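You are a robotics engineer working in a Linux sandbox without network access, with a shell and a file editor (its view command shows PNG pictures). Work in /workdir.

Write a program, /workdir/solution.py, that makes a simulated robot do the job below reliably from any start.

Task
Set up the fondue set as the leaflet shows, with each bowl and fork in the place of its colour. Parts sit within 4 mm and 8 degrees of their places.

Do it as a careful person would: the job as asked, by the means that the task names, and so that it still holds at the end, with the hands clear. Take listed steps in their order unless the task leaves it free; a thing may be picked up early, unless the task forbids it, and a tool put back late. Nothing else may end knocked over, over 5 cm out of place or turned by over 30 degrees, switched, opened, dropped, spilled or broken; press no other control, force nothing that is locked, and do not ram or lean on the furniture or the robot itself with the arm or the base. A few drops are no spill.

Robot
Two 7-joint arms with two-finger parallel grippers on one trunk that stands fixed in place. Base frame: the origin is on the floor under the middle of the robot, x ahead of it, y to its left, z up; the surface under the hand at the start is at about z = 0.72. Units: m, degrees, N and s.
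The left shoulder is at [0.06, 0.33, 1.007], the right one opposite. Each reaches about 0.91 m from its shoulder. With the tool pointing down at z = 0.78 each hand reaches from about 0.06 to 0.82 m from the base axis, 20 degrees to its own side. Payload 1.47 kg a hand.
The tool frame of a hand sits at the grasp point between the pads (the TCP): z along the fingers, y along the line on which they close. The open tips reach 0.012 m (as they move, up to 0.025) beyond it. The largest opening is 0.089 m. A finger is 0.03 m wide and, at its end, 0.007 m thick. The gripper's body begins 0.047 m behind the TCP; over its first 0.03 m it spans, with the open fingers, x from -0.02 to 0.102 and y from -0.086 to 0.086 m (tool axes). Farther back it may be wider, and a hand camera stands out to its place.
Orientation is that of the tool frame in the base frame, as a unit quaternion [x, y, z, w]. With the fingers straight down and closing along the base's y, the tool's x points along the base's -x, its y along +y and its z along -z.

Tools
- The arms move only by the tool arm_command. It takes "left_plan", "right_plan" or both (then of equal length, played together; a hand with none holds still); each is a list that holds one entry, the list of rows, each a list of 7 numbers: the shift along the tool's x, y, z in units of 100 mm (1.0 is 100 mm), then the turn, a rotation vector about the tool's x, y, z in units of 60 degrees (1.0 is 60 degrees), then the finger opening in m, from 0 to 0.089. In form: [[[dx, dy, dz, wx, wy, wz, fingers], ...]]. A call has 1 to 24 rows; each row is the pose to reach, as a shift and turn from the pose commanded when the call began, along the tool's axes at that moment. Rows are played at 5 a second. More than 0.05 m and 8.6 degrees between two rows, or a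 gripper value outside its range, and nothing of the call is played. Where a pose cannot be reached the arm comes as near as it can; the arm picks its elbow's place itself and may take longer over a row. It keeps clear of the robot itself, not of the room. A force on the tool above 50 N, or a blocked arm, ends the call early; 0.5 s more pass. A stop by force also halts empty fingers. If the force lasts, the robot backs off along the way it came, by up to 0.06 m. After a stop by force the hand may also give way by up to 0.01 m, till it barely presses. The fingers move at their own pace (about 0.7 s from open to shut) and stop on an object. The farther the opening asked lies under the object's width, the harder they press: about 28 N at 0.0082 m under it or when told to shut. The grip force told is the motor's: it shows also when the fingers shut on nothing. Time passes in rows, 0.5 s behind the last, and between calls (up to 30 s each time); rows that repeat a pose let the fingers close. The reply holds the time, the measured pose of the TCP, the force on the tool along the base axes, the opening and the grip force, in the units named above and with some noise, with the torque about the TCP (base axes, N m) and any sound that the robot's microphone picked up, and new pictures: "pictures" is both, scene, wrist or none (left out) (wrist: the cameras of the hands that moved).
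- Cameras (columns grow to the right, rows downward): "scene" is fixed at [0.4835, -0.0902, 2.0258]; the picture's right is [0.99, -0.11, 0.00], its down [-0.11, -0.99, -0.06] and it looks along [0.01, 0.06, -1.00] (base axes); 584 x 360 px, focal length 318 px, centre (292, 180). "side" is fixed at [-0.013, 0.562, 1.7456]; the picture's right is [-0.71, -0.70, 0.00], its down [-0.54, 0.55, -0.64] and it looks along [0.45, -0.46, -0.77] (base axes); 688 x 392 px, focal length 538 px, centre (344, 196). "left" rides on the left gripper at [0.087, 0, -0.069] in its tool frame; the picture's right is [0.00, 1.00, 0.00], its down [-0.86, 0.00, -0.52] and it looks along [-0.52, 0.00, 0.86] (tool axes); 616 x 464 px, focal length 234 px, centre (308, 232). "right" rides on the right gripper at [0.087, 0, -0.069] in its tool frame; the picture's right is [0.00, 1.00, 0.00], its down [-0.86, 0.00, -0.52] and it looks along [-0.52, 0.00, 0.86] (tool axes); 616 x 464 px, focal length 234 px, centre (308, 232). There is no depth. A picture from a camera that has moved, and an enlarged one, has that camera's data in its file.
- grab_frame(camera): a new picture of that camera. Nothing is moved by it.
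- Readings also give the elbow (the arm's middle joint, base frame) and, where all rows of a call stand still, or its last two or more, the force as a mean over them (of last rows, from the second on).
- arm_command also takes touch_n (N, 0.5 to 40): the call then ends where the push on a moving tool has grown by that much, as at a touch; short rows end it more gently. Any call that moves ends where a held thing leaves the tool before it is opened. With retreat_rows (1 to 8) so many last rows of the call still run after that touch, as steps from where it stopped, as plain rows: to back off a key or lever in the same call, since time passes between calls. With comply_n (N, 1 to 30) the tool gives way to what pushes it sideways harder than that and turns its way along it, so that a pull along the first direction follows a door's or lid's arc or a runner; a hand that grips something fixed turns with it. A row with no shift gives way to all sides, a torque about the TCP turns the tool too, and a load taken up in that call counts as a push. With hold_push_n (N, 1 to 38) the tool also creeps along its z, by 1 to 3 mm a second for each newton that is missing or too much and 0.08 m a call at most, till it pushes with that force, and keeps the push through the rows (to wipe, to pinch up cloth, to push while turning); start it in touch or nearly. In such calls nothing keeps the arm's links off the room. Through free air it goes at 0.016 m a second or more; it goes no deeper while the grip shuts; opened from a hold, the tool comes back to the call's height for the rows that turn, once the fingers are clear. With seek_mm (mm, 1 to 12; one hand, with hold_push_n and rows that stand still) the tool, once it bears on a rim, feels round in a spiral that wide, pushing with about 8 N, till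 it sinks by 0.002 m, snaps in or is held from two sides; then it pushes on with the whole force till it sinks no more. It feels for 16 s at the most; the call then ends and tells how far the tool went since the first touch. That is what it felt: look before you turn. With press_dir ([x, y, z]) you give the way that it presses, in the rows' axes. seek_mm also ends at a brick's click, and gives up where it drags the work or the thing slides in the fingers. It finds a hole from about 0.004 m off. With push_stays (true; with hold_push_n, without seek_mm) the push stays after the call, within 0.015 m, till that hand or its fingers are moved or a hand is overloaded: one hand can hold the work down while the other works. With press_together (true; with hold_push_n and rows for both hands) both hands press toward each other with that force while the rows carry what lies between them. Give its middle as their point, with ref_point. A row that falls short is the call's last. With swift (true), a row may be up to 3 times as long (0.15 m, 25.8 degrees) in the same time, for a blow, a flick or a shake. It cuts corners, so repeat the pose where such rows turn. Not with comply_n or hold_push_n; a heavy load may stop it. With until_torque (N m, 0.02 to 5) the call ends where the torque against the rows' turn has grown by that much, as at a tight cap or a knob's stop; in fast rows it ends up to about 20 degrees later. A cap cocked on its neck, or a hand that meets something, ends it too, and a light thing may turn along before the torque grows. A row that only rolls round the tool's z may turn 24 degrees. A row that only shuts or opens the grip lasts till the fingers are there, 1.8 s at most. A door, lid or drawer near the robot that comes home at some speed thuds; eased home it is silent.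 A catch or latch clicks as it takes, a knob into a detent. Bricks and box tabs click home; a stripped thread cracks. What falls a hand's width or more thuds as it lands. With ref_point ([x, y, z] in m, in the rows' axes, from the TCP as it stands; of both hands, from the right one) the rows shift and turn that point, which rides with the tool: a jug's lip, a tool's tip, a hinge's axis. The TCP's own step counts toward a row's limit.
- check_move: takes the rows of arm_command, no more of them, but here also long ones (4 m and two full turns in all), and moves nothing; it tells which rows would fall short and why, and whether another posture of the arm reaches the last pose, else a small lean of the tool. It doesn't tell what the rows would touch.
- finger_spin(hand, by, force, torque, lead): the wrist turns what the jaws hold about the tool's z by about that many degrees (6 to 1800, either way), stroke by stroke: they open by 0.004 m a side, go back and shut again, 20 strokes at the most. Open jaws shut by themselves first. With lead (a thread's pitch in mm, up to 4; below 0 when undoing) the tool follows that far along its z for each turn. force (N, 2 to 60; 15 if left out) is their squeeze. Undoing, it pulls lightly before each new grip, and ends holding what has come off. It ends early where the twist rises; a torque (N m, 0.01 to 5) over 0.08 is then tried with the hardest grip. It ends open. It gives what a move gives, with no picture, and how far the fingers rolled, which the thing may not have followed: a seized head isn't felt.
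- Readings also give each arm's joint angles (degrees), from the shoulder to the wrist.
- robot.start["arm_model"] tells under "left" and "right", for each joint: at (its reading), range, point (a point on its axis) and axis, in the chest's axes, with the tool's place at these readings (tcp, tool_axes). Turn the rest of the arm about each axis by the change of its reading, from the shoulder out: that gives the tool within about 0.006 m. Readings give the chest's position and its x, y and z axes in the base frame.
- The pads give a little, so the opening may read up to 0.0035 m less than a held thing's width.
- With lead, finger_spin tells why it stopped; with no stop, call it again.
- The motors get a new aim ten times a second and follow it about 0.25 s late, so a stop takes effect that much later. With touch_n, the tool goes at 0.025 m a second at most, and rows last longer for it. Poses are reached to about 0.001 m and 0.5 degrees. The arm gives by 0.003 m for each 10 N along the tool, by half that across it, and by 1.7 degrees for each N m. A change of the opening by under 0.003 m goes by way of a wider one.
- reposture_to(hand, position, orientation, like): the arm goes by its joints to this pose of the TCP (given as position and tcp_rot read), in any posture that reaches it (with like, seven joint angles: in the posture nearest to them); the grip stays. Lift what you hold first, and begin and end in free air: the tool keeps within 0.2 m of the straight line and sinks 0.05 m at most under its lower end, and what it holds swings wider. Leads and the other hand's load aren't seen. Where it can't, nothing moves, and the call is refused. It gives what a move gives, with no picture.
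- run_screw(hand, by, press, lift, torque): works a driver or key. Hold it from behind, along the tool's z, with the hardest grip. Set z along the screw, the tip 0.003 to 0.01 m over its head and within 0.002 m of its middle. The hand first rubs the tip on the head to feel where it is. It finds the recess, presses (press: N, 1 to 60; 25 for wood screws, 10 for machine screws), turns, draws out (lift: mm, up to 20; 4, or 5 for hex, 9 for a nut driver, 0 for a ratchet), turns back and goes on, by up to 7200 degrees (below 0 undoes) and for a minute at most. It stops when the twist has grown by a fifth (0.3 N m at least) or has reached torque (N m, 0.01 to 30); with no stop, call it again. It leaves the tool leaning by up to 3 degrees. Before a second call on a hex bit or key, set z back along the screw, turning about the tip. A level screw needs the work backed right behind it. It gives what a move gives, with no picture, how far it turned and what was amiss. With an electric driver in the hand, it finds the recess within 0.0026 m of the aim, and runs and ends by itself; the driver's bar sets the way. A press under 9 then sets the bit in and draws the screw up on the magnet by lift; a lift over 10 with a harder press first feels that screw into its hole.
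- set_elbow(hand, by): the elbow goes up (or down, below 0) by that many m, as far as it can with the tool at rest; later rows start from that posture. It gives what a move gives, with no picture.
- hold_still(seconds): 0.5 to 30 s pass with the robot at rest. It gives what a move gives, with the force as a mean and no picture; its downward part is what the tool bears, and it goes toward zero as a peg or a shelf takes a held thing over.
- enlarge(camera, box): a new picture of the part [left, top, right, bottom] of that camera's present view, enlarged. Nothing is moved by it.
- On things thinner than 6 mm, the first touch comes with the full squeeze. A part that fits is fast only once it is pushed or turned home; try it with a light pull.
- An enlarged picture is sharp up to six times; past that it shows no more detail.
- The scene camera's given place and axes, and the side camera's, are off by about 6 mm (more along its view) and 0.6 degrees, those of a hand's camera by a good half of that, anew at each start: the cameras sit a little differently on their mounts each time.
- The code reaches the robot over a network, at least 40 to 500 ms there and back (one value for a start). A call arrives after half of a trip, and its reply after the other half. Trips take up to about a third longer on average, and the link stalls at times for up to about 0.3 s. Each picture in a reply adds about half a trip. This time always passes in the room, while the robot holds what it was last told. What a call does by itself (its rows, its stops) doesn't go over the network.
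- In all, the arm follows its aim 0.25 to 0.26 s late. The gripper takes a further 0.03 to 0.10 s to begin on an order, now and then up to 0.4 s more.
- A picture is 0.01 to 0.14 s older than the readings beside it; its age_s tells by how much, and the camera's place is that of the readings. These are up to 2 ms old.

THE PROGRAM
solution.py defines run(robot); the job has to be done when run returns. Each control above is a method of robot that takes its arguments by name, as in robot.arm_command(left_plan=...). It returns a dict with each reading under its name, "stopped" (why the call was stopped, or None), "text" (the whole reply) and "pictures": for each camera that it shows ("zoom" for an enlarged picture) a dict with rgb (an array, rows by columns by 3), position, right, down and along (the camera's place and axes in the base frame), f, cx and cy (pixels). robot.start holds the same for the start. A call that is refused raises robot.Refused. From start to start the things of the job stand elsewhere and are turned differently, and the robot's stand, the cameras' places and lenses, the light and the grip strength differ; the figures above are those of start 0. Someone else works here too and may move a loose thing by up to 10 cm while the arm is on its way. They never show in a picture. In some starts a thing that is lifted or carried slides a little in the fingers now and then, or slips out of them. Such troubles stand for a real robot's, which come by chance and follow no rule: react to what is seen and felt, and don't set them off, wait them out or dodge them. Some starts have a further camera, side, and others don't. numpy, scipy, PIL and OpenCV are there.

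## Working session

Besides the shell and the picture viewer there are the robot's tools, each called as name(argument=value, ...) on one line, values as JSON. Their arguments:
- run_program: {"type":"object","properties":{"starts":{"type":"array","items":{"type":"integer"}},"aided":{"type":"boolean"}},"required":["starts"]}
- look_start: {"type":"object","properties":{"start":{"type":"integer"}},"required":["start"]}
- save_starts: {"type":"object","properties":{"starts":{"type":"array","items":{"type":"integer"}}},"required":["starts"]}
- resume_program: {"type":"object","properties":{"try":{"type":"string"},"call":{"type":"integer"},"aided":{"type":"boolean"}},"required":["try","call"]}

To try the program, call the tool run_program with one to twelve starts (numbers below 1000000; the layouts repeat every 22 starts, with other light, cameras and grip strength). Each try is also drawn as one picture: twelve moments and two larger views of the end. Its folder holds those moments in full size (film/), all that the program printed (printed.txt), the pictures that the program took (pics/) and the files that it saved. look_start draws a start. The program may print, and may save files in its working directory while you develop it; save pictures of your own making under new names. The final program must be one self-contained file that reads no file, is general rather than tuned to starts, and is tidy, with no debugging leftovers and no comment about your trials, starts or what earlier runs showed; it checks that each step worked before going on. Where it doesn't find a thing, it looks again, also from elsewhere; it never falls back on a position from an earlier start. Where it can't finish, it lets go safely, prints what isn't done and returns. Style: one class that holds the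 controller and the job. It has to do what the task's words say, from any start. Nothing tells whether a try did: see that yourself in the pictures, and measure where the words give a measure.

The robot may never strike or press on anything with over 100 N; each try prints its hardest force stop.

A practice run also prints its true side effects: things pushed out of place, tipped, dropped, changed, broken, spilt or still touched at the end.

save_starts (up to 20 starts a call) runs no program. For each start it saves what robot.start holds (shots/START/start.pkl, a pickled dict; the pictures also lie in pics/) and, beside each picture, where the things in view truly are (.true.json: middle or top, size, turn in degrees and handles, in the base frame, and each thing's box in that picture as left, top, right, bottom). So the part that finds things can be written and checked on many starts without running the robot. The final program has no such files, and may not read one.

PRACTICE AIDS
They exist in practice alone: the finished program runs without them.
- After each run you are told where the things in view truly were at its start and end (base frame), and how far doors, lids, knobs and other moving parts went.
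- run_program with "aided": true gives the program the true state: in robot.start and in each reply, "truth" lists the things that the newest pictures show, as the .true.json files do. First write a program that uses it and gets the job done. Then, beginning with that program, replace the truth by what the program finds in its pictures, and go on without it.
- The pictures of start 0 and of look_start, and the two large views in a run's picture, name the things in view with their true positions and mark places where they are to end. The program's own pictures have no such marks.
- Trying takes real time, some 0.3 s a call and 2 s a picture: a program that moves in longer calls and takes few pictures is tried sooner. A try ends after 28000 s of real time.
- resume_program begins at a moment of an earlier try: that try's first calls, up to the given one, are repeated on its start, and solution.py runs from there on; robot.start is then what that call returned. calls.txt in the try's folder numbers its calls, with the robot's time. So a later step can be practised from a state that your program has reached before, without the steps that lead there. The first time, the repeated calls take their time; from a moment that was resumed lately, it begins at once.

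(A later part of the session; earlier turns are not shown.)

run_program(starts=[230,231,232,233,234,235,236,237,238,239,240,241])

```text
start 230: the program ran to its end; ended at 1040 s after 430 calls; force stops 0; side effects: none; picture: runs/023_start230/film.png
truly, at the start (base frame, m): fondue board middle [0.604, -0.022, 0.779], turned -98.0 degrees; stand leg middle [0.536, 0.234, 0.768], turned -90.0 degrees; stand leg middle [0.591, 0.234, 0.768], turned -90.0 degrees; stand leg middle [0.646, 0.234, 0.768], turned -90.0 degrees; candle cup middle [0.39, -0.501, 0.732], turned -96.0 degrees; tea light middle [0.611, -0.546, 0.728], turned 166.0 degrees; pot ring middle [0.647, -0.278, 0.744], turned -90.0 degrees; fondue pot middle [0.404, -0.352, 0.749], turned -94.0 degrees; fondue lid middle [0.499, -0.521, 0.741], turned 0.0 degrees; red dip bowl middle [0.64, 0.394, 0.749], turned 3.0 degrees; red fondue fork middle [0.761, 0.284, 0.824], turned -90.0 degrees; yellow dip bowl middle [0.421, 0.338, 0.741], turned 68.0 degrees; yellow fondue fork middle [0.761, 0.384, 0.824], turned -90.0 degrees; green dip bowl middle [0.389, 0.067, 0.741], turned -60.0 degrees; green fondue fork middle [0.761, 0.234, 0.824], turned -90.0 degrees; blue dip bowl middle [0.629, 0.3, 0.749], turned 33.0 degrees
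truly, at the end (base frame, m): fondue board middle [0.604, -0.022, 0.779], turned -98.0 degrees; stand leg middle [0.631, -0.026, 0.77], turned -128.0 degrees; stand leg middle [0.567, 0.025, 0.77], turned -88.0 degrees; stand leg middle [0.556, -0.056, 0.77], turned -88.0 degrees; candle cup middle [0.585, -0.019, 0.744], turned -95.0 degrees; tea light middle [0.586, -0.02, 0.756], turned 169.0 degrees; pot ring middle [0.585, -0.019, 0.804], turned -99.0 degrees; fondue pot middle [0.554, -0.015, 0.831], turned -98.0 degrees; fondue lid middle [0.586, -0.019, 0.875], turned 0.0 degrees; red dip bowl middle [0.56, 0.098, 0.753], turned 4.0 degrees; red fondue fork middle [0.699, 0.036, 0.83], turned -98.0 degrees; yellow dip bowl middle [0.642, 0.086, 0.753], turned 80.0 degrees; yellow fondue fork middle [0.692, -0.012, 0.83], turned -98.0 degrees; green dip bowl middle [0.609, -0.137, 0.753], turned -139.0 degrees; green fondue fork middle [0.685, -0.059, 0.83], turned -99.0 degrees; blue dip bowl middle [0.527, -0.124, 0.753], turned 35.0 degrees
Setback: the blue fork is not where it was.
The fondue set is set up.

start 231: the program ran to its end; ended at 1031 s after 398 calls; force stops 0; side effects: none; picture: runs/023_start231/film.png
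truly, at the start (base frame, m): fondue board middle [0.553, -0.029, 0.779], turned -91.0 degrees; stand leg middle [0.415, 0.195, 0.768], turned -90.0 degrees; stand leg middle [0.47, 0.195, 0.768], turned -90.0 degrees; stand leg middle [0.525, 0.195, 0.768], turned -90.0 degrees; candle cup middle [0.333, -0.292, 0.732], turned 131.0 degrees; tea light middle [0.327, -0.392, 0.728], turned 29.0 degrees; pot ring middle [0.597, -0.278, 0.744], turned -90.0 degrees; fondue pot middle [0.455, -0.31, 0.758], turned 0.0 degrees; fondue lid middle [0.597, -0.497, 0.746], turned 150.0 degrees; red dip bowl middle [0.853, 0.358, 0.741], turned -76.0 degrees; red fondue fork middle [0.64, 0.245, 0.824], turned -90.0 degrees; yellow dip bowl middle [0.761, 0.349, 0.741], turned 166.0 degrees; yellow fondue fork middle [0.64, 0.345, 0.824], turned -90.0 degrees; green dip bowl middle [0.328, 0.196, 0.741], turned -16.0 degrees; green fondue fork middle [0.64, 0.195, 0.824], turned -90.0 degrees; blue dip bowl middle [0.456, 0.407, 0.741], turned -79.0 degrees
truly, at the end (base frame, m): fondue board middle [0.552, -0.029, 0.779], turned -91.0 degrees; stand leg middle [0.507, -0.069, 0.77], turned -92.0 degrees; stand leg middle [0.509, 0.013, 0.77], turned -84.0 degrees; stand leg middle [0.579, -0.029, 0.77], turned -72.0 degrees; candle cup middle [0.532, -0.028, 0.744], turned 113.0 degrees; tea light middle [0.532, -0.028, 0.756], turned 10.0 degrees; pot ring middle [0.532, -0.028, 0.804], turned -91.0 degrees; fondue pot middle [0.501, -0.03, 0.831], turned -89.0 degrees; fondue lid middle [0.532, -0.029, 0.875], turned 149.0 degrees; red dip bowl middle [0.492, 0.084, 0.753], turned -147.0 degrees; red fondue fork middle [0.639, 0.041, 0.83], turned -91.0 degrees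; yellow dip bowl middle [0.576, 0.082, 0.753], turned 166.0 degrees; yellow fondue fork middle [0.637, -0.006, 0.83], turned -91.0 degrees; green dip bowl middle [0.571, -0.141, 0.753], turned -21.0 degrees; green fondue fork middle [0.637, -0.055, 0.83], turned -91.0 degrees; blue dip bowl middle [0.487, -0.139, 0.753], turned -81.0 degrees
Setback: the board is not where it was.
The fondue set is set up.

start 232: the program ran to its end; ended at 1162 s after 430 calls; force stops 0; side effects: none; picture: runs/023_start232/film.png
truly, at the start (base frame, m): fondue board middle [0.492, -0.031, 0.779], turned -87.0 degrees; stand leg middle [0.415, 0.195, 0.768], turned -90.0 degrees; stand leg middle [0.47, 0.195, 0.768], turned -90.0 degrees; stand leg middle [0.525, 0.195, 0.768], turned -90.0 degrees; candle cup middle [0.5, -0.526, 0.732], turned -90.0 degrees; tea light middle [0.706, -0.277, 0.728], turned -9.0 degrees; pot ring middle [0.597, -0.278, 0.744], turned -90.0 degrees; fondue pot middle [0.425, -0.342, 0.758], turned 44.0 degrees; fondue lid middle [0.636, -0.473, 0.75], turned 25.0 degrees; red dip bowl middle [0.327, 0.128, 0.741], turned 111.0 degrees; red fondue fork middle [0.64, 0.245, 0.824], turned -90.0 degrees; yellow dip bowl middle [0.803, 0.256, 0.741], turned 162.0 degrees; yellow fondue fork middle [0.64, 0.345, 0.824], turned -90.0 degrees; green dip bowl middle [0.542, 0.403, 0.745], turned 93.0 degrees; green fondue fork middle [0.64, 0.195, 0.824], turned -90.0 degrees; blue dip bowl middle [0.555, 0.296, 0.749], turned -52.0 degrees
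truly, at the end (base frame, m): fondue board middle [0.492, -0.032, 0.779], turned -87.0 degrees; stand leg middle [0.451, -0.075, 0.77], turned -87.0 degrees; stand leg middle [0.446, 0.006, 0.77], turned -87.0 degrees; stand leg middle [0.519, -0.03, 0.77], turned -117.0 degrees; candle cup middle [0.473, -0.033, 0.744], turned -86.0 degrees; tea light middle [0.473, -0.032, 0.756], turned -5.0 degrees; pot ring middle [0.472, -0.033, 0.804], turned -86.0 degrees; fondue pot middle [0.441, -0.035, 0.831], turned -86.0 degrees; fondue lid middle [0.474, -0.033, 0.875], turned 30.0 degrees; red dip bowl middle [0.424, 0.076, 0.753], turned 114.0 degrees; red fondue fork middle [0.573, 0.046, 0.83], turned -87.0 degrees; yellow dip bowl middle [0.507, 0.082, 0.753], turned -172.0 degrees; yellow fondue fork middle [0.575, -0.003, 0.83], turned -86.0 degrees; green dip bowl middle [0.52, -0.143, 0.753], turned 55.0 degrees; green fondue fork middle [0.579, -0.051, 0.83], turned -86.0 degrees; blue dip bowl middle [0.437, -0.148, 0.753], turned -47.0 degrees
The fondue set is set up.

start 233: the program ran to its end; ended at 967 s after 385 calls; force stops 0; side effects: none; picture: runs/023_start233/film.png
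truly, at the start (base frame, m): fondue board middle [0.639, -0.12, 0.779], turned -94.0 degrees; stand leg middle [0.515, 0.095, 0.768], turned -90.0 degrees; stand leg middle [0.57, 0.095, 0.768], turned -90.0 degrees; stand leg middle [0.625, 0.095, 0.768], turned -90.0 degrees; candle cup middle [0.454, -0.247, 0.732], turned -5.0 degrees; tea light middle [0.542, -0.668, 0.728], turned 76.0 degrees; pot ring middle [0.697, -0.378, 0.744], turned -90.0 degrees; fondue pot middle [0.5, -0.52, 0.758], turned -93.0 degrees; fondue lid middle [0.731, -0.529, 0.757], turned -13.0 degrees; red dip bowl middle [0.509, 0.293, 0.746], turned 11.0 degrees; red fondue fork middle [0.74, 0.145, 0.824], turned -90.0 degrees; yellow dip bowl middle [0.453, -0.101, 0.741], turned -164.0 degrees; yellow fondue fork middle [0.74, 0.245, 0.824], turned -90.0 degrees; green dip bowl middle [0.415, 0.199, 0.741], turned 136.0 degrees; green fondue fork middle [0.74, 0.095, 0.824], turned -90.0 degrees; blue dip bowl middle [0.457, -0.017, 0.741], turned -95.0 degrees
truly, at the end (base frame, m): fondue board middle [0.634, -0.12, 0.779], turned -94.0 degrees; stand leg middle [0.588, -0.158, 0.77], turned -94.0 degrees; stand leg middle [0.594, -0.077, 0.77], turned -94.0 degrees; stand leg middle [0.661, -0.122, 0.77], turned -94.0 degrees; candle cup middle [0.614, -0.119, 0.744], turned -9.0 degrees; tea light middle [0.614, -0.12, 0.756], turned 74.0 degrees; pot ring middle [0.614, -0.119, 0.804], turned -94.0 degrees; fondue pot middle [0.582, -0.118, 0.831], turned -93.0 degrees; fondue lid middle [0.614, -0.118, 0.875], turned -18.0 degrees; red dip bowl middle [0.581, -0.005, 0.753], turned 8.0 degrees; red fondue fork middle [0.724, -0.055, 0.83], turned -93.0 degrees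; yellow dip bowl middle [0.664, -0.01, 0.753], turned -155.0 degrees; yellow fondue fork middle [0.721, -0.103, 0.83], turned -93.0 degrees; green dip bowl middle [0.648, -0.233, 0.753], turned 130.0 degrees; green fondue fork middle [0.717, -0.15, 0.83], turned -93.0 degrees; blue dip bowl middle [0.565, -0.228, 0.753], turned -97.0 degrees
The fondue set is set up.

start 234: the program ran to its end; ended at 1053 s after 405 calls; force stops 0; side effects: none; picture: runs/023_start234/film.png
truly, at the start (base frame, m): fondue board middle [0.513, -0.004, 0.779], turned -174.0 degrees; stand leg middle [0.419, 0.201, 0.768], turned -90.0 degrees; stand leg middle [0.474, 0.201, 0.768], turned -90.0 degrees; stand leg middle [0.529, 0.201, 0.768], turned -90.0 degrees; candle cup middle [0.318, -0.487, 0.732], turned 85.0 degrees; tea light middle [0.424, -0.539, 0.728], turned 145.0 degrees; pot ring middle [0.603, -0.254, 0.744], turned -87.0 degrees; fondue pot middle [0.445, -0.285, 0.758], turned 162.0 degrees; fondue lid middle [0.63, -0.411, 0.757], turned 55.0 degrees; red dip bowl middle [0.774, 0.294, 0.741], turned -43.0 degrees; red fondue fork middle [0.644, 0.252, 0.824], turned -90.0 degrees; yellow dip bowl middle [0.559, 0.288, 0.749], turned 156.0 degrees; yellow fondue fork middle [0.644, 0.352, 0.824], turned -90.0 degrees; green dip bowl middle [0.335, 0.172, 0.741], turned -176.0 degrees; green fondue fork middle [0.644, 0.202, 0.824], turned -90.0 degrees; blue dip bowl middle [0.443, 0.298, 0.749], turned 23.0 degrees
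truly, at the end (base frame, m): fondue board middle [0.513, -0.004, 0.779], turned -174.0 degrees; stand leg middle [0.468, 0.036, 0.77], turned -95.0 degrees; stand leg middle [0.516, -0.03, 0.77], turned -92.0 degrees; stand leg middle [0.55, 0.044, 0.77], turned -80.0 degrees; candle cup middle [0.511, 0.016, 0.744], turned 79.0 degrees; tea light middle [0.511, 0.015, 0.756], turned 144.0 degrees; pot ring middle [0.511, 0.016, 0.804], turned -54.0 degrees; fondue pot middle [0.509, 0.047, 0.831], turned -173.0 degrees; fondue lid middle [0.513, 0.017, 0.875], turned 50.0 degrees; red dip bowl middle [0.619, 0.069, 0.753], turned -40.0 degrees; red fondue fork middle [0.594, -0.081, 0.83], turned -175.0 degrees; yellow dip bowl middle [0.627, -0.015, 0.753], turned 142.0 degrees; yellow fondue fork middle [0.545, -0.086, 0.83], turned -174.0 degrees; green dip bowl middle [0.404, -0.037, 0.753], turned 179.0 degrees; green fondue fork middle [0.498, -0.09, 0.83], turned -171.0 degrees; blue dip bowl middle [0.395, 0.047, 0.753], turned -22.0 degrees
The fondue set is set up.

start 235: the program ran to its end; ended at 1133 s after 425 calls; force stops 0; side effects: none; picture: runs/023_start235/film.png
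truly, at the start (base frame, m): fondue board middle [0.525, -0.067, 0.779], turned 3.0 degrees; stand leg middle [0.395, 0.208, 0.768], turned -86.0 degrees; stand leg middle [0.45, 0.211, 0.768], turned -86.0 degrees; stand leg middle [0.505, 0.215, 0.768], turned -86.0 degrees; candle cup middle [0.329, -0.461, 0.732], turned -87.0 degrees; tea light middle [0.317, -0.364, 0.728], turned 75.0 degrees; pot ring middle [0.596, -0.285, 0.744], turned -77.0 degrees; fondue pot middle [0.465, -0.348, 0.758], turned 13.0 degrees; fondue lid middle [0.626, -0.47, 0.752], turned 98.0 degrees; red dip bowl middle [0.798, 0.352, 0.741], turned 51.0 degrees; red fondue fork middle [0.616, 0.272, 0.824], turned -86.0 degrees; yellow dip bowl middle [0.369, 0.1, 0.741], turned -18.0 degrees; yellow fondue fork middle [0.61, 0.372, 0.824], turned -86.0 degrees; green dip bowl middle [0.544, 0.312, 0.749], turned -109.0 degrees; green fondue fork middle [0.619, 0.222, 0.824], turned -86.0 degrees; blue dip bowl middle [0.392, 0.368, 0.749], turned 13.0 degrees
truly, at the end (base frame, m): fondue board middle [0.525, -0.067, 0.779], turned 3.0 degrees; stand leg middle [0.568, -0.108, 0.77], turned -87.0 degrees; stand leg middle [0.487, -0.112, 0.77], turned -88.0 degrees; stand leg middle [0.523, -0.04, 0.77], turned -86.0 degrees; candle cup middle [0.526, -0.087, 0.744], turned -81.0 degrees; tea light middle [0.527, -0.087, 0.756], turned 73.0 degrees; pot ring middle [0.527, -0.087, 0.804], turned -117.0 degrees; fondue pot middle [0.528, -0.119, 0.831], turned 2.0 degrees; fondue lid middle [0.528, -0.088, 0.875], turned 103.0 degrees; red dip bowl middle [0.416, -0.135, 0.753], turned 57.0 degrees; red fondue fork middle [0.448, 0.014, 0.83], turned 3.0 degrees; yellow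 dip bowl middle [0.412, -0.051, 0.753], turned 2.0 degrees; yellow fondue fork middle [0.496, 0.016, 0.83], turned 4.0 degrees; green dip bowl middle [0.635, -0.04, 0.753], turned -88.0 degrees; green fondue fork middle [0.544, 0.019, 0.83], turned 3.0 degrees; blue dip bowl middle [0.641, -0.123, 0.753], turned 39.0 degrees
The fondue set is set up.

start 236: the program ran to its end; ended at 1006 s after 386 calls; force stops 0; side effects: none; picture: runs/023_start236/film.png
truly, at the start (base frame, m): fondue board middle [0.676, -0.132, 0.779], turned 95.0 degrees; stand leg middle [0.515, 0.095, 0.768], turned -90.0 degrees; stand leg middle [0.57, 0.095, 0.768], turned -90.0 degrees; stand leg middle [0.625, 0.095, 0.768], turned -90.0 degrees; candle cup middle [0.496, -0.144, 0.732], turned 43.0 degrees; tea light middle [0.412, -0.381, 0.728], turned 105.0 degrees; pot ring middle [0.691, -0.385, 0.744], turned -85.0 degrees; fondue pot middle [0.549, -0.483, 0.758], turned 176.0 degrees; fondue lid middle [0.752, -0.579, 0.75], turned 32.0 degrees; red dip bowl middle [0.492, 0.309, 0.741], turned -132.0 degrees; red fondue fork middle [0.74, 0.145, 0.824], turned -90.0 degrees; yellow dip bowl middle [0.851, 0.264, 0.741], turned -99.0 degrees; yellow fondue fork middle [0.74, 0.245, 0.824], turned -90.0 degrees; green dip bowl middle [0.648, 0.251, 0.749], turned -94.0 degrees; green fondue fork middle [0.74, 0.095, 0.824], turned -90.0 degrees; blue dip bowl middle [0.408, 0.149, 0.741], turned 123.0 degrees
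truly, at the end (base frame, m): fondue board middle [0.676, -0.133, 0.779], turned 95.0 degrees; stand leg middle [0.723, -0.17, 0.77], turned -85.0 degrees; stand leg middle [0.716, -0.089, 0.77], turned -85.0 degrees; stand leg middle [0.649, -0.136, 0.77], turned -95.0 degrees; candle cup middle [0.696, -0.132, 0.744], turned 46.0 degrees; tea light middle [0.695, -0.131, 0.756], turned 99.0 degrees; pot ring middle [0.696, -0.132, 0.804], turned -25.0 degrees; fondue pot middle [0.727, -0.129, 0.831], turned 95.0 degrees; fondue lid middle [0.696, -0.133, 0.875], turned 36.0 degrees; red dip bowl middle [0.747, -0.241, 0.753], turned -125.0 degrees; red fondue fork middle [0.597, -0.212, 0.83], turned -86.0 degrees; yellow dip bowl middle [0.664, -0.247, 0.753], turned -132.0 degrees; yellow fondue fork middle [0.593, -0.164, 0.83], turned -89.0 degrees; green dip bowl middle [0.646, -0.023, 0.753], turned -129.0 degrees; green fondue fork middle [0.59, -0.117, 0.83], turned -85.0 degrees; blue dip bowl middle [0.729, -0.017, 0.753], turned -172.0 degrees
The fondue set is set up.

start 237: the program ran to its end; ended at 923 s after 384 calls; force stops 0; side effects: none; picture: runs/023_start237/film.png
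truly, at the start (base frame, m): fondue board middle [0.623, -0.014, 0.779], turned -94.0 degrees; stand leg middle [0.515, 0.195, 0.768], turned -90.0 degrees; stand leg middle [0.57, 0.195, 0.768], turned -90.0 degrees; stand leg middle [0.625, 0.195, 0.768], turned -90.0 degrees; candle cup middle [0.451, -0.055, 0.732], turned 60.0 degrees; tea light middle [0.87, -0.334, 0.728], turned 2.0 degrees; pot ring middle [0.667, -0.297, 0.744], turned -82.0 degrees; fondue pot middle [0.511, -0.452, 0.758], turned -54.0 degrees; fondue lid middle [0.76, -0.48, 0.749], turned 84.0 degrees; red dip bowl middle [0.595, 0.418, 0.741], turned 75.0 degrees; red fondue fork middle [0.74, 0.245, 0.824], turned -90.0 degrees; yellow dip bowl middle [0.426, 0.13, 0.741], turned -87.0 degrees; yellow fondue fork middle [0.74, 0.345, 0.824], turned -90.0 degrees; green dip bowl middle [0.618, 0.286, 0.749], turned -143.0 degrees; green fondue fork middle [0.74, 0.195, 0.824], turned -90.0 degrees; blue dip bowl middle [0.842, 0.38, 0.741], turned 67.0 degrees
truly, at the end (base frame, m): fondue board middle [0.623, -0.014, 0.779], turned -94.0 degrees; stand leg middle [0.583, 0.029, 0.77], turned -94.0 degrees; stand leg middle [0.578, -0.052, 0.77], turned -94.0 degrees; stand leg middle [0.65, -0.016, 0.77], turned -94.0 degrees; candle cup middle [0.604, -0.013, 0.744], turned 56.0 degrees; tea light middle [0.604, -0.013, 0.756], turned -3.0 degrees; pot ring middle [0.604, -0.013, 0.804], turned -94.0 degrees; fondue pot middle [0.572, -0.012, 0.831], turned -93.0 degrees; fondue lid middle [0.603, -0.013, 0.875], turned 82.0 degrees; red dip bowl middle [0.569, 0.102, 0.753], turned 72.0 degrees; red fondue fork middle [0.713, 0.052, 0.83], turned -94.0 degrees; yellow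 dip bowl middle [0.652, 0.096, 0.753], turned -143.0 degrees; yellow fondue fork middle [0.71, 0.005, 0.83], turned -94.0 degrees; green dip bowl middle [0.637, -0.127, 0.753], turned -117.0 degrees; green fondue fork middle [0.707, -0.044, 0.83], turned -94.0 degrees; blue dip bowl middle [0.553, -0.122, 0.753], turned 93.0 degrees
The fondue set is set up.

start 238: the program ran to its end; ended at 1276 s after 501 calls; force stops 0; side effects: none; picture: runs/023_start238/film.png
truly, at the start (base frame, m): fondue board middle [0.504, 0.025, 0.779], turned -82.0 degrees; stand leg middle [0.365, 0.245, 0.768], turned -90.0 degrees; stand leg middle [0.42, 0.245, 0.768], turned -90.0 degrees; stand leg middle [0.475, 0.245, 0.768], turned -90.0 degrees; candle cup middle [0.296, -0.401, 0.732], turned 70.0 degrees; tea light middle [0.38, -0.487, 0.728], turned 36.0 degrees; pot ring middle [0.576, -0.245, 0.744], turned -91.0 degrees; fondue pot middle [0.32, -0.245, 0.75], turned 63.0 degrees; fondue lid middle [0.616, -0.424, 0.753], turned 103.0 degrees; red dip bowl middle [0.387, 0.449, 0.745], turned -73.0 degrees; red fondue fork middle [0.59, 0.295, 0.824], turned -90.0 degrees; yellow dip bowl middle [0.328, 0.037, 0.741], turned -74.0 degrees; yellow fondue fork middle [0.59, 0.395, 0.824], turned -90.0 degrees; green dip bowl middle [0.476, 0.463, 0.741], turned -77.0 degrees; green fondue fork middle [0.59, 0.245, 0.824], turned -90.0 degrees; blue dip bowl middle [0.771, 0.43, 0.741], turned -147.0 degrees
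truly, at the end (base frame, m): fondue board middle [0.504, 0.025, 0.779], turned -82.0 degrees; stand leg middle [0.467, -0.022, 0.77], turned -91.0 degrees; stand leg middle [0.455, 0.059, 0.77], turned -79.0 degrees; stand leg middle [0.531, 0.029, 0.77], turned -91.0 degrees; candle cup middle [0.484, 0.023, 0.744], turned 50.0 degrees; tea light middle [0.485, 0.023, 0.756], turned 28.0 degrees; pot ring middle [0.485, 0.022, 0.804], turned -82.0 degrees; fondue pot middle [0.454, 0.018, 0.831], turned -82.0 degrees; fondue lid middle [0.485, 0.023, 0.875], turned 101.0 degrees; red dip bowl middle [0.427, 0.126, 0.753], turned -73.0 degrees; red fondue fork middle [0.578, 0.109, 0.83], turned -81.0 degrees; yellow dip bowl middle [0.51, 0.138, 0.753], turned -97.0 degrees; yellow fondue fork middle [0.585, 0.061, 0.83], turned -83.0 degrees; green dip bowl middle [0.542, -0.084, 0.753], turned -116.0 degrees; green fondue fork middle [0.592, 0.014, 0.83], turned -81.0 degrees; blue dip bowl middle [0.459, -0.095, 0.753], turned -147.0 degrees
Setback: the grip on the cup missed.
Setback: the leg slipped out of the fingers.
Setback: the yellow fork does not go where it should.
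The fondue set is set up.

start 239: the program ran to its end; ended at 992 s after 387 calls; force stops 0; side effects: none; picture: runs/023_start239/film.png
truly, at the start (base frame, m): fondue board middle [0.53, -0.028, 0.779], turned -88.0 degrees; stand leg middle [0.415, 0.195, 0.768], turned -90.0 degrees; stand leg middle [0.47, 0.195, 0.768], turned -90.0 degrees; stand leg middle [0.525, 0.195, 0.768], turned -90.0 degrees; candle cup middle [0.373, -0.44, 0.737], turned -107.0 degrees; tea light middle [0.474, -0.247, 0.736], turned -115.0 degrees; pot ring middle [0.597, -0.278, 0.744], turned -90.0 degrees; fondue pot middle [0.373, -0.293, 0.756], turned 179.0 degrees; fondue lid middle [0.6, -0.478, 0.75], turned -163.0 degrees; red dip bowl middle [0.82, 0.199, 0.741], turned 102.0 degrees; red fondue fork middle [0.64, 0.245, 0.824], turned -90.0 degrees; yellow dip bowl middle [0.567, 0.256, 0.749], turned -84.0 degrees; yellow fondue fork middle [0.64, 0.345, 0.824], turned -90.0 degrees; green dip bowl middle [0.326, 0.329, 0.741], turned -102.0 degrees; green fondue fork middle [0.64, 0.195, 0.824], turned -90.0 degrees; blue dip bowl middle [0.338, 0.1, 0.741], turned 123.0 degrees
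truly, at the end (base frame, m): fondue board middle [0.53, -0.03, 0.779], turned -87.0 degrees; stand leg middle [0.489, -0.073, 0.77], turned -88.0 degrees; stand leg middle [0.485, 0.009, 0.77], turned -86.0 degrees; stand leg middle [0.558, -0.029, 0.77], turned -98.0 degrees; candle cup middle [0.51, -0.03, 0.744], turned -151.0 degrees; tea light middle [0.51, -0.029, 0.756], turned -118.0 degrees; pot ring middle [0.51, -0.031, 0.804], turned -88.0 degrees; fondue pot middle [0.478, -0.032, 0.831], turned -87.0 degrees; fondue lid middle [0.51, -0.031, 0.875], turned -160.0 degrees; red dip bowl middle [0.464, 0.079, 0.753], turned 24.0 degrees; red fondue fork middle [0.612, 0.045, 0.83], turned -88.0 degrees; yellow dip bowl middle [0.547, 0.083, 0.753], turned -139.0 degrees; yellow fondue fork middle [0.614, -0.003, 0.83], turned -89.0 degrees; green dip bowl middle [0.557, -0.142, 0.753], turned -101.0 degrees; green fondue fork middle [0.616, -0.05, 0.83], turned -87.0 degrees; blue dip bowl middle [0.473, -0.145, 0.753], turned 124.0 degrees
The fondue set is set up.

start 240: the program ran to its end; ended at 936 s after 369 calls; force stops 0; side effects: none; picture: runs/023_start240/film.png
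truly, at the start (base frame, m): fondue board middle [0.553, -0.02, 0.779], turned -96.0 degrees; stand leg middle [0.415, 0.195, 0.768], turned -90.0 degrees; stand leg middle [0.47, 0.195, 0.768], turned -90.0 degrees; stand leg middle [0.525, 0.195, 0.768], turned -90.0 degrees; candle cup middle [0.45, -0.534, 0.732], turned -117.0 degrees; tea light middle [0.376, -0.475, 0.728], turned 177.0 degrees; pot ring middle [0.592, -0.267, 0.744], turned -91.0 degrees; fondue pot middle [0.449, -0.297, 0.758], turned -1.0 degrees; fondue lid middle [0.62, -0.461, 0.751], turned -35.0 degrees; red dip bowl middle [0.836, 0.266, 0.741], turned 117.0 degrees; red fondue fork middle [0.64, 0.245, 0.824], turned -90.0 degrees; yellow dip bowl middle [0.334, 0.155, 0.741], turned -140.0 degrees; yellow fondue fork middle [0.64, 0.345, 0.824], turned -90.0 degrees; green dip bowl middle [0.554, 0.256, 0.749], turned -111.0 degrees; green fondue fork middle [0.64, 0.195, 0.824], turned -90.0 degrees; blue dip bowl middle [0.344, 0.049, 0.741], turned 123.0 degrees
truly, at the end (base frame, m): fondue board middle [0.553, -0.02, 0.779], turned -96.0 degrees; stand leg middle [0.505, -0.055, 0.77], turned -86.0 degrees; stand leg middle [0.58, -0.022, 0.77], turned -86.0 degrees; stand leg middle [0.514, 0.026, 0.77], turned -86.0 degrees; candle cup middle [0.533, -0.017, 0.744], turned -112.0 degrees; tea light middle [0.533, -0.017, 0.756], turned -168.0 degrees; pot ring middle [0.533, -0.017, 0.804], turned -96.0 degrees; fondue pot middle [0.502, -0.012, 0.831], turned -96.0 degrees; fondue lid middle [0.535, -0.016, 0.875], turned -31.0 degrees; red dip bowl middle [0.504, 0.098, 0.753], turned 61.0 degrees; red fondue fork middle [0.645, 0.043, 0.83], turned -99.0 degrees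; yellow dip bowl middle [0.587, 0.09, 0.753], turned -96.0 degrees; yellow fondue fork middle [0.64, -0.005, 0.83], turned -96.0 degrees; green dip bowl middle [0.563, -0.133, 0.753], turned -78.0 degrees; green fondue fork middle [0.635, -0.052, 0.83], turned -97.0 degrees; blue dip bowl middle [0.48, -0.124, 0.753], turned 127.0 degrees
The fondue set is set up.

start 241: the program ran to its end; ended at 1093 s after 386 calls; force stops 0; side effects: none; picture: runs/023_start241/film.png
truly, at the start (base frame, m): fondue board middle [0.533, 0.028, 0.779], turned -94.0 degrees; stand leg middle [0.376, 0.247, 0.768], turned -89.0 degrees; stand leg middle [0.431, 0.248, 0.768], turned -89.0 degrees; stand leg middle [0.486, 0.249, 0.768], turned -89.0 degrees; candle cup middle [0.291, -0.385, 0.732], turned 58.0 degrees; tea light middle [0.447, -0.451, 0.728], turned 5.0 degrees; pot ring middle [0.547, -0.228, 0.744], turned -90.0 degrees; fondue pot middle [0.281, -0.153, 0.75], turned -27.0 degrees; fondue lid middle [0.568, -0.428, 0.75], turned -79.0 degrees; red dip bowl middle [0.387, 0.451, 0.745], turned 110.0 degrees; red fondue fork middle [0.6, 0.301, 0.824], turned -89.0 degrees; yellow dip bowl middle [0.543, 0.409, 0.749], turned 168.0 degrees; yellow fondue fork middle [0.599, 0.401, 0.824], turned -89.0 degrees; green dip bowl middle [0.31, 0.02, 0.741], turned 139.0 degrees; green fondue fork middle [0.601, 0.251, 0.824], turned -89.0 degrees; blue dip bowl middle [0.807, 0.306, 0.741], turned 140.0 degrees
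truly, at the end (base frame, m): fondue board middle [0.532, 0.027, 0.779], turned -94.0 degrees; stand leg middle [0.492, 0.071, 0.77], turned -96.0 degrees; stand leg middle [0.486, -0.01, 0.77], turned -93.0 degrees; stand leg middle [0.559, 0.026, 0.77], turned -103.0 degrees; candle cup middle [0.513, 0.029, 0.744], turned 3.0 degrees; tea light middle [0.512, 0.029, 0.756], turned -1.0 degrees; pot ring middle [0.513, 0.029, 0.804], turned -94.0 degrees; fondue pot middle [0.482, 0.03, 0.831], turned -92.0 degrees; fondue lid middle [0.514, 0.029, 0.875], turned -84.0 degrees; red dip bowl middle [0.477, 0.144, 0.753], turned 104.0 degrees; red fondue fork middle [0.622, 0.094, 0.83], turned -93.0 degrees; yellow dip bowl middle [0.561, 0.138, 0.753], turned 125.0 degrees; yellow fondue fork middle [0.619, 0.046, 0.83], turned -94.0 degrees; green dip bowl middle [0.547, -0.086, 0.753], turned 134.0 degrees; green fondue fork middle [0.616, -0.002, 0.83], turned -95.0 degrees; blue dip bowl middle [0.464, -0.08, 0.753], turned -175.0 degrees
The fondue set is set up.
```

```bash
cd /workdir; cat runs/023_start233/printed.txt | head; cat dev/lg.sh; grep -n "accept board" runs/023_start233/log.txt | cut -c1-120 | head -40
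```

```text
The fondue set is set up.
#!/bin/bash
# usage: lg.sh run from to [m]  (m: with moves)
f=$(ls -d /workdir/runs/$1|head -1)/log.txt
awk -F'[[ ]' -v a=$2 -v b=$3 '$2>=a && $2<=b' $f | { if [ -z "$4" ]; then grep -v '\]    [lr] n'; else cat; fi; } | sed -E 's/np.float64\(([-0-9]*)[^)]*\)/\1/g; s/STOP stopped in row ([0-9]+) \([a-z]* hand\): the force on the tool ch.*/TOUCH r\1/; s/ +/ /g; s/\[ /[/g; s/ \]/]/g; s/^\[([0-9]+) [0-9]+s\]/\1/; s/ yaw [-0-9.]+//g; s/ cpu [0-9]+//; s/accept //; s/0\.([0-9]{3})[0-9]/.\1/g; s/ true tilt/ t/' | uniq | cut -c1-${W:-170}
11:[17 31s] accept board OK 0.48 moved  [ 0.6391 -0.122   0.779 ] tilt 0.0 yaw -93.6
64:[50 199s] accept board OK 0.67 moved [ 0.4 -0.1 -0. ] [ 0.6389 -0.12    0.779 ] tilt 0.0 yaw -93.7
88:[71 262s] accept board OK 0.67 moved [-4.   0.1  0. ] [ 0.6349 -0.1199  0.779 ] tilt 0.0 yaw -93.7
109:[88 290s] accept board OK 0.62 moved [-0.3  0.3  0. ] [ 0.6346 -0.1196  0.779 ] tilt 0.0 yaw -93.7
130:[105 320s] accept board OK 0.77 moved [0.2 0.5 0. ] [ 0.6349 -0.1191  0.779 ] tilt 0.0 yaw -93.7
151:[122 348s] accept board OK 0.82 moved [ 0.1 -0.3  0. ] [ 0.635  -0.1194  0.779 ] tilt 0.0 yaw -93.7
171:[139 379s] accept board OK 0.71 moved [-0.1  0.5  0. ] [ 0.6348 -0.1189  0.779 ] tilt 0.0 yaw -93.7
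191:[156 411s] accept board OK 0.81 moved [-0.1 -0.8  0. ] [ 0.6347 -0.1196  0.779 ] tilt 0.0 yaw -93.7
213:[175 450s] accept board OK 0.62 moved [ 0.2  0.1 -0. ] [ 0.6349 -0.1195  0.779 ] tilt 0.0 yaw -93.7
235:[194 502s] accept board OK 0.51 moved [-0.  -0.8  0. ] [ 0.6349 -0.1203  0.779 ] tilt 0.0 yaw -93.7
257:[213 543s] accept board OK 0.58 moved [ 0.2 -0.1  0. ] [ 0.6351 -0.1204  0.779 ] tilt 0.0 yaw -93.7
281:[233 587s] accept board OK 0.77 moved [-1.4 -0.4 -0. ] [ 0.6338 -0.1208  0.779 ] tilt 0.0 yaw -93.7
306:[255 637s] accept board OK 0.68 moved [ 0.2 -0.1 -0. ] [ 0.634 -0.121  0.779] tilt 0.0 yaw -93.7
335:[280 712s] accept board OK 0.74 moved [0.5 0.8 0. ] [ 0.6345 -0.1201  0.779 ] tilt 0.0 yaw -93.7
365:[306 791s] accept board OK 0.59 moved [-0.  -0.3 -0. ] [ 0.6344 -0.1205  0.779 ] tilt 0.0 yaw -93.7
391:[328 839s] accept board OK 0.62 moved [0.1 0.  0. ] [ 0.6346 -0.1204  0.779 ] tilt 0.0 yaw -93.7
419:[353 900s] accept board OK 0.78 moved [-0.1  0.1  0. ] [ 0.6345 -0.1203  0.779 ] tilt 0.0 yaw -93.7
440:[371 937s] accept board OK 0.69 moved [-0.7 -0.  -0. ] [ 0.6338 -0.1204  0.779 ] tilt 0.0 yaw -93.7
453:[383 960s] accept board OK 0.82 moved [ 0.3 -0.3  0. ] [ 0.6341 -0.1206  0.779 ] tilt 0.0 yaw -94.1
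```

```bash
cd /workdir && for s in 230 231 238; do echo == $s; grep -n -B6 -A3 "PRINT Setback" runs/023_start$s/log.txt | cut -c1-190; done
```

```text
== 230
286-[238 589s]    l n2  at [0.721  0.3061 0.9821] [-50.   29.7   0.3] miss [ 0.2 -0.   0.2] 0.4 w 27.1 F [0.4, -0.1, -0.4] el 49  
287-[240 590s]    l n4  at [0.7588 0.3378 0.9625] [-49.8  30.   -0.3] miss [-0.3 -0.5  0.6] 0.2 w 27.1 F [0.5, -0.4, 0.2] el 52  
288-[241 592s] accept blue fork FAILED 0.42 moved [-0.1 -0.3  0.8] [0.762  0.3345 0.8248] tilt 0.1 yaw 90.1
289-[242 592s]    l n11  at [0.5314 0.4328 0.9844] [-46.8  40.2  -0.1] miss [ 0.1 -1.  -1.4] 0.3 w 89.0 F [0.2, 0.3, -0.3] el 16  
290-[244 595s]    l n24  at [0.5505 0.2197 1.0115] [42.8 30.1 -0.2] miss [-0.5  0.  -0.7] 0.3 w 89.0 F [0.7, 0.6, 0.3] el 290  
291-[245 601s] accept rack OK 0.74 moved [-0.5  0.2  0. ] [0.6468 0.3092 0.776 ] tilt 0.0 yaw 0.2
292:[245 601s] PRINT Setback: the blue fork is not where it was.
293-[246 601s]    set_elbow 0.149 None el 290 -> 59 tool moved 0.8
294-[247 603s]    l n14  at [0.6701 0.3347 1.0283] [ 0.5 20.   0. ] miss [-0.7  0.4 -0.5] 0.1 w 89.0 F [-0.7, 0.5, -0.1] el 62  
295-[248 606s] spot_anyhow blue fork False cpu 172
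== 231
278-[235 645s]    l n3  at [0.8487 0.3604 0.7713] [-23.   30.2  -0.4] miss [-0.1  0.3  0.2] 0.5 w 55.0 F [-0.6, -0.1, -0.2] el 5  
279-[236 647s]    l n6 T20 at [0.8509 0.3601 0.8162] [-23.   30.2  -0.4] miss [ 2.2 -0.3 -0.1] 0.0 w 55.0 F [0.3, -0.3, -0.9] el 2  
280-[237 649s]    l n24  at [0.6455 0.1527 0.9559] [-69.   29.8  -0.2] miss [-0.5 -0.   0.9] 0.3 w 55.0 F [0.5, -0.5, -0.6] el 16  
281-[238 658s]    l n17  at [0.4937 0.0874 0.8201] [-92.1  30.1  -0.4] miss [ 1.2 -1.7 -0.3] 0.3 w 55.0 F [0.0, -0.4, -0.8] el 28  
282-[239 662s] accept red bowl OK 0.90 moved [ 0.5 -0.5  0.3] [0.4939 0.0818 0.7908] tilt 0.4 yaw -70.7
283-[239 662s] accept board FAILED 0.00 moved [0. 0. 0.] [ 0.553  -0.0286  0.779 ] tilt 0.0 yaw -90.6
284:[239 662s] PRINT Setback: the board is not where it was.
285-[240 662s]    l n10  at [0.5261 0.1419 0.9882] [-81.4  39.9   0.4] miss [-0.2  2.1 -0.5] 0.4 w 55.0 F [-0.9, 0.3, -0.5] el 8  
286-[242 665s]    l n24  at [0.4297 0.01   0.9878] [-20.5  31.7  -0.1] miss [-0.7  1.5 -0.7] 0.3 w 55.0 F [0.3, 0.1, -0.8] el 130  
287-[243 671s]    l n14  at [ 0.3834 -0.0579  0.99  ] [ 9.  39.9  0.4] miss [-1.2 -2.5  1.3] 0.4 w 55.0 F [-0.9, -0.9, -0.4] el 236  
== 238
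63-[50 203s]    l n4 T4 at [ 0.2994 -0.3999  0.8003] [-48.9  26.3  -1.5] miss [ 4.2  0.1 17.3] 3.9 w 58.9 F [-0.3, 0.7, 0.8] el 58  
64-[50 203s] SHORT time_s: 205.8 left_position: [0.2994, -0.3999, 0.8003] left_tcp_rot: [0.885, -0.406, 0.202, 0.106] left_ft_force: [-0.3, 0.7, 0.8] left_moment: [0.02, 0.03, 0.02] left_wid
65-[51 206s]    l n5 T4 at [ 0.2989 -0.4003  0.7985] [-49.   26.2  -1.5] miss [ 3.7 -0.3 36. ] 4.1 w 58.9 F [-0.3, 0.2, -0.4] el 59  
66-[51 206s] SHORT time_s: 206.8 left_position: [0.2989, -0.4003, 0.7985] left_tcp_rot: [0.885, -0.407, 0.201, 0.106] left_ft_force: [-0.3, 0.2, -0.4] left_moment: [-0.02, 0.0, 0.03] left_wi
67-[52 207s]    l n3  at [ 0.2989 -0.4003  0.7987] [-49.   26.2  -1.5] miss [0.  0.  0.2] 0.0 w 58.9 F [0.0, -0.2, -0.4] el 59  
68-[53 208s]    l n2 T15 at [ 0.299  -0.4002  0.7987] [-49.   26.2  -1.5] miss [ 3.8 -0.2 -4.3] 4.1 w 58.9 F [0.0, -0.3, 0.1] el 59  
69:[53 209s] PRINT Setback: the grip on the cup missed.
70-[53 209s] PLAN cup left lean 20 width 45 cost 0.47 to ('board', (0, 0, 12), 60) cpu 133
71-[54 209s]    l n8  at [ 0.3451 -0.3891  0.8224] [-78.5  20.3  -0.1] miss [0.1 1.3 0.3] 0.3 w 58.9 F [0.7, 0.7, -0.1] el 74  
72-[56 212s]    l n4  at [ 0.2955 -0.4011  0.8013] [-78.8  19.8   0.3] miss [-0.5 -0.9 -0.8] 0.4 w 58.9 F [-1.0, -0.4, 0.2] el 77  
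--
153-[124 362s] seat leg rack False
154-[125 362s]    r n3 T4 at [0.4209 0.244  0.843 ] [ 1.101e+02  1.000e+01 -1.000e-01] miss [ 0.3  0.4 -0.7] 0.2 w 25.3 F [-0.6, 0.1, 0.1] el 99  
155-[126 364s]    r n6 T4 at [0.4205 0.2439 0.7971] [ 1.101e+02  1.000e+01 -1.000e-01] miss [-0.1  0.3 -0.3] 0.2 w 25.3 F [0.1, 0.2, 0.4] el 98  
156-[127 367s]    r n3  at [0.4206 0.2439 0.7974] [ 1.101e+02  1.000e+01 -1.000e-01] miss [0.1 0.  0.3] 0.0 w 12.0 F [0.5, 0.8, 0.4] el 98  
157-[128 369s]    r n5 T20 at [0.4206 0.2436 0.8349] [ 1.101e+02  1.000e+01 -1.000e-01] miss [ 0.  -0.3  0.5] 0.0 w 10.8 F [0.2, 0.5, 0.2] el 99  
158-[129 371s]    r n14  at [0.4203 0.2436 0.8349] [ 1.101e+02  1.000e+01 -1.000e-01] miss [-35.1 185.5  -1.5] 2.0 w 0.0 F [-0.1, 0.5, -0.3] el 99 STOP stopped in row 2 (right hand): the hel
159:[129 372s] PRINT Setback: the leg slipped out of the fingers.
160-[130 372s]    r n24  at [ 0.3432 -0.4375  1.0805] [-5.5  1.4  0.1] miss [ 0.3 -0.9  1.2] 0.2 w 0.0 F [0.1, -1.0, -0.2] el 77  
161-[131 378s]    r n6  at [ 0.3308 -0.5497  1.1206] [-29.9   0.2   0.1] miss [0.8 0.3 0.6] 0.2 w 0.0 F [0.8, 0.6, 0.9] el 39  
162-[132 380s]    l n12  at [0.3751 0.2548 0.9677] [-13.3  10.    0. ] miss [-0.2 -0.6  0.4] 0.1 w 88.6 F [0.0, 0.6, 0.3] el 33  
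--
477-[395 991s] accept yellow fork OK 0.46 moved [-0.2  0.2 -0.2] [0.5862 0.0607 0.9406] tilt 0.0 yaw 98.2
478-[395 991s] accept board OK 0.51 moved [ 0.2 -0.   0. ] [0.5046 0.0249 0.779 ] tilt 0.0 yaw -81.8
479-[396 991s]    l n3 T4 at [0.5854 0.0597 0.9874] [-53.5  -4.4  -0. ] miss [ 0.  -1.2  0.8] 0.2 w 12.9 F [0.0, -0.3, -1.2] el 50  
480-[397 993s]    l n22 T4 at [0.5857 0.0601 0.9815] [-53.4  -4.3   0. ] miss [ 0.3 -0.8 93.9] 0.3 w 12.9 F [-0.1, 0.4, 0.6] el 50 STOP stopped in row 3 (left hand): the force on the tool ch
481-[398 995s]    l n4 T20 at [0.5851 0.0607 1.0046] [-53.4  -4.4  -0. ] miss [-0.6  0.6 -1. ] 0.1 w 12.9 F [0.1, -0.3, 0.1] el 43  
482-[398 997s] set_in False left 110.0
483:[398 997s] PRINT Setback: the yellow fork does not go where it should.
484-[399 997s]    l n24  at [0.4728 0.1915 0.9904] [-79.2  39.9  -0.2] miss [-0.7 -0.8  1.4] 0.2 w 12.9 F [-0.2, 0.3, -0.7] el 80  
485-[401 1002s]    l n24  at [0.4026 0.0533 1.0078] [-14.4  32.9   0.1] miss [ 0.5  0.4 -0.8] 0.2 w 12.9 F [0.4, 0.1, -0.4] el 91  
486-[402 1008s]    l n11  at [3.7540e-01 5.0000e-04 1.0156e+00] [10.7 30.  -0.4] miss [-0.2 -0.4  0.2] 0.3 w 12.9 F [0.1, -0.6, -1.0] el 137  
```

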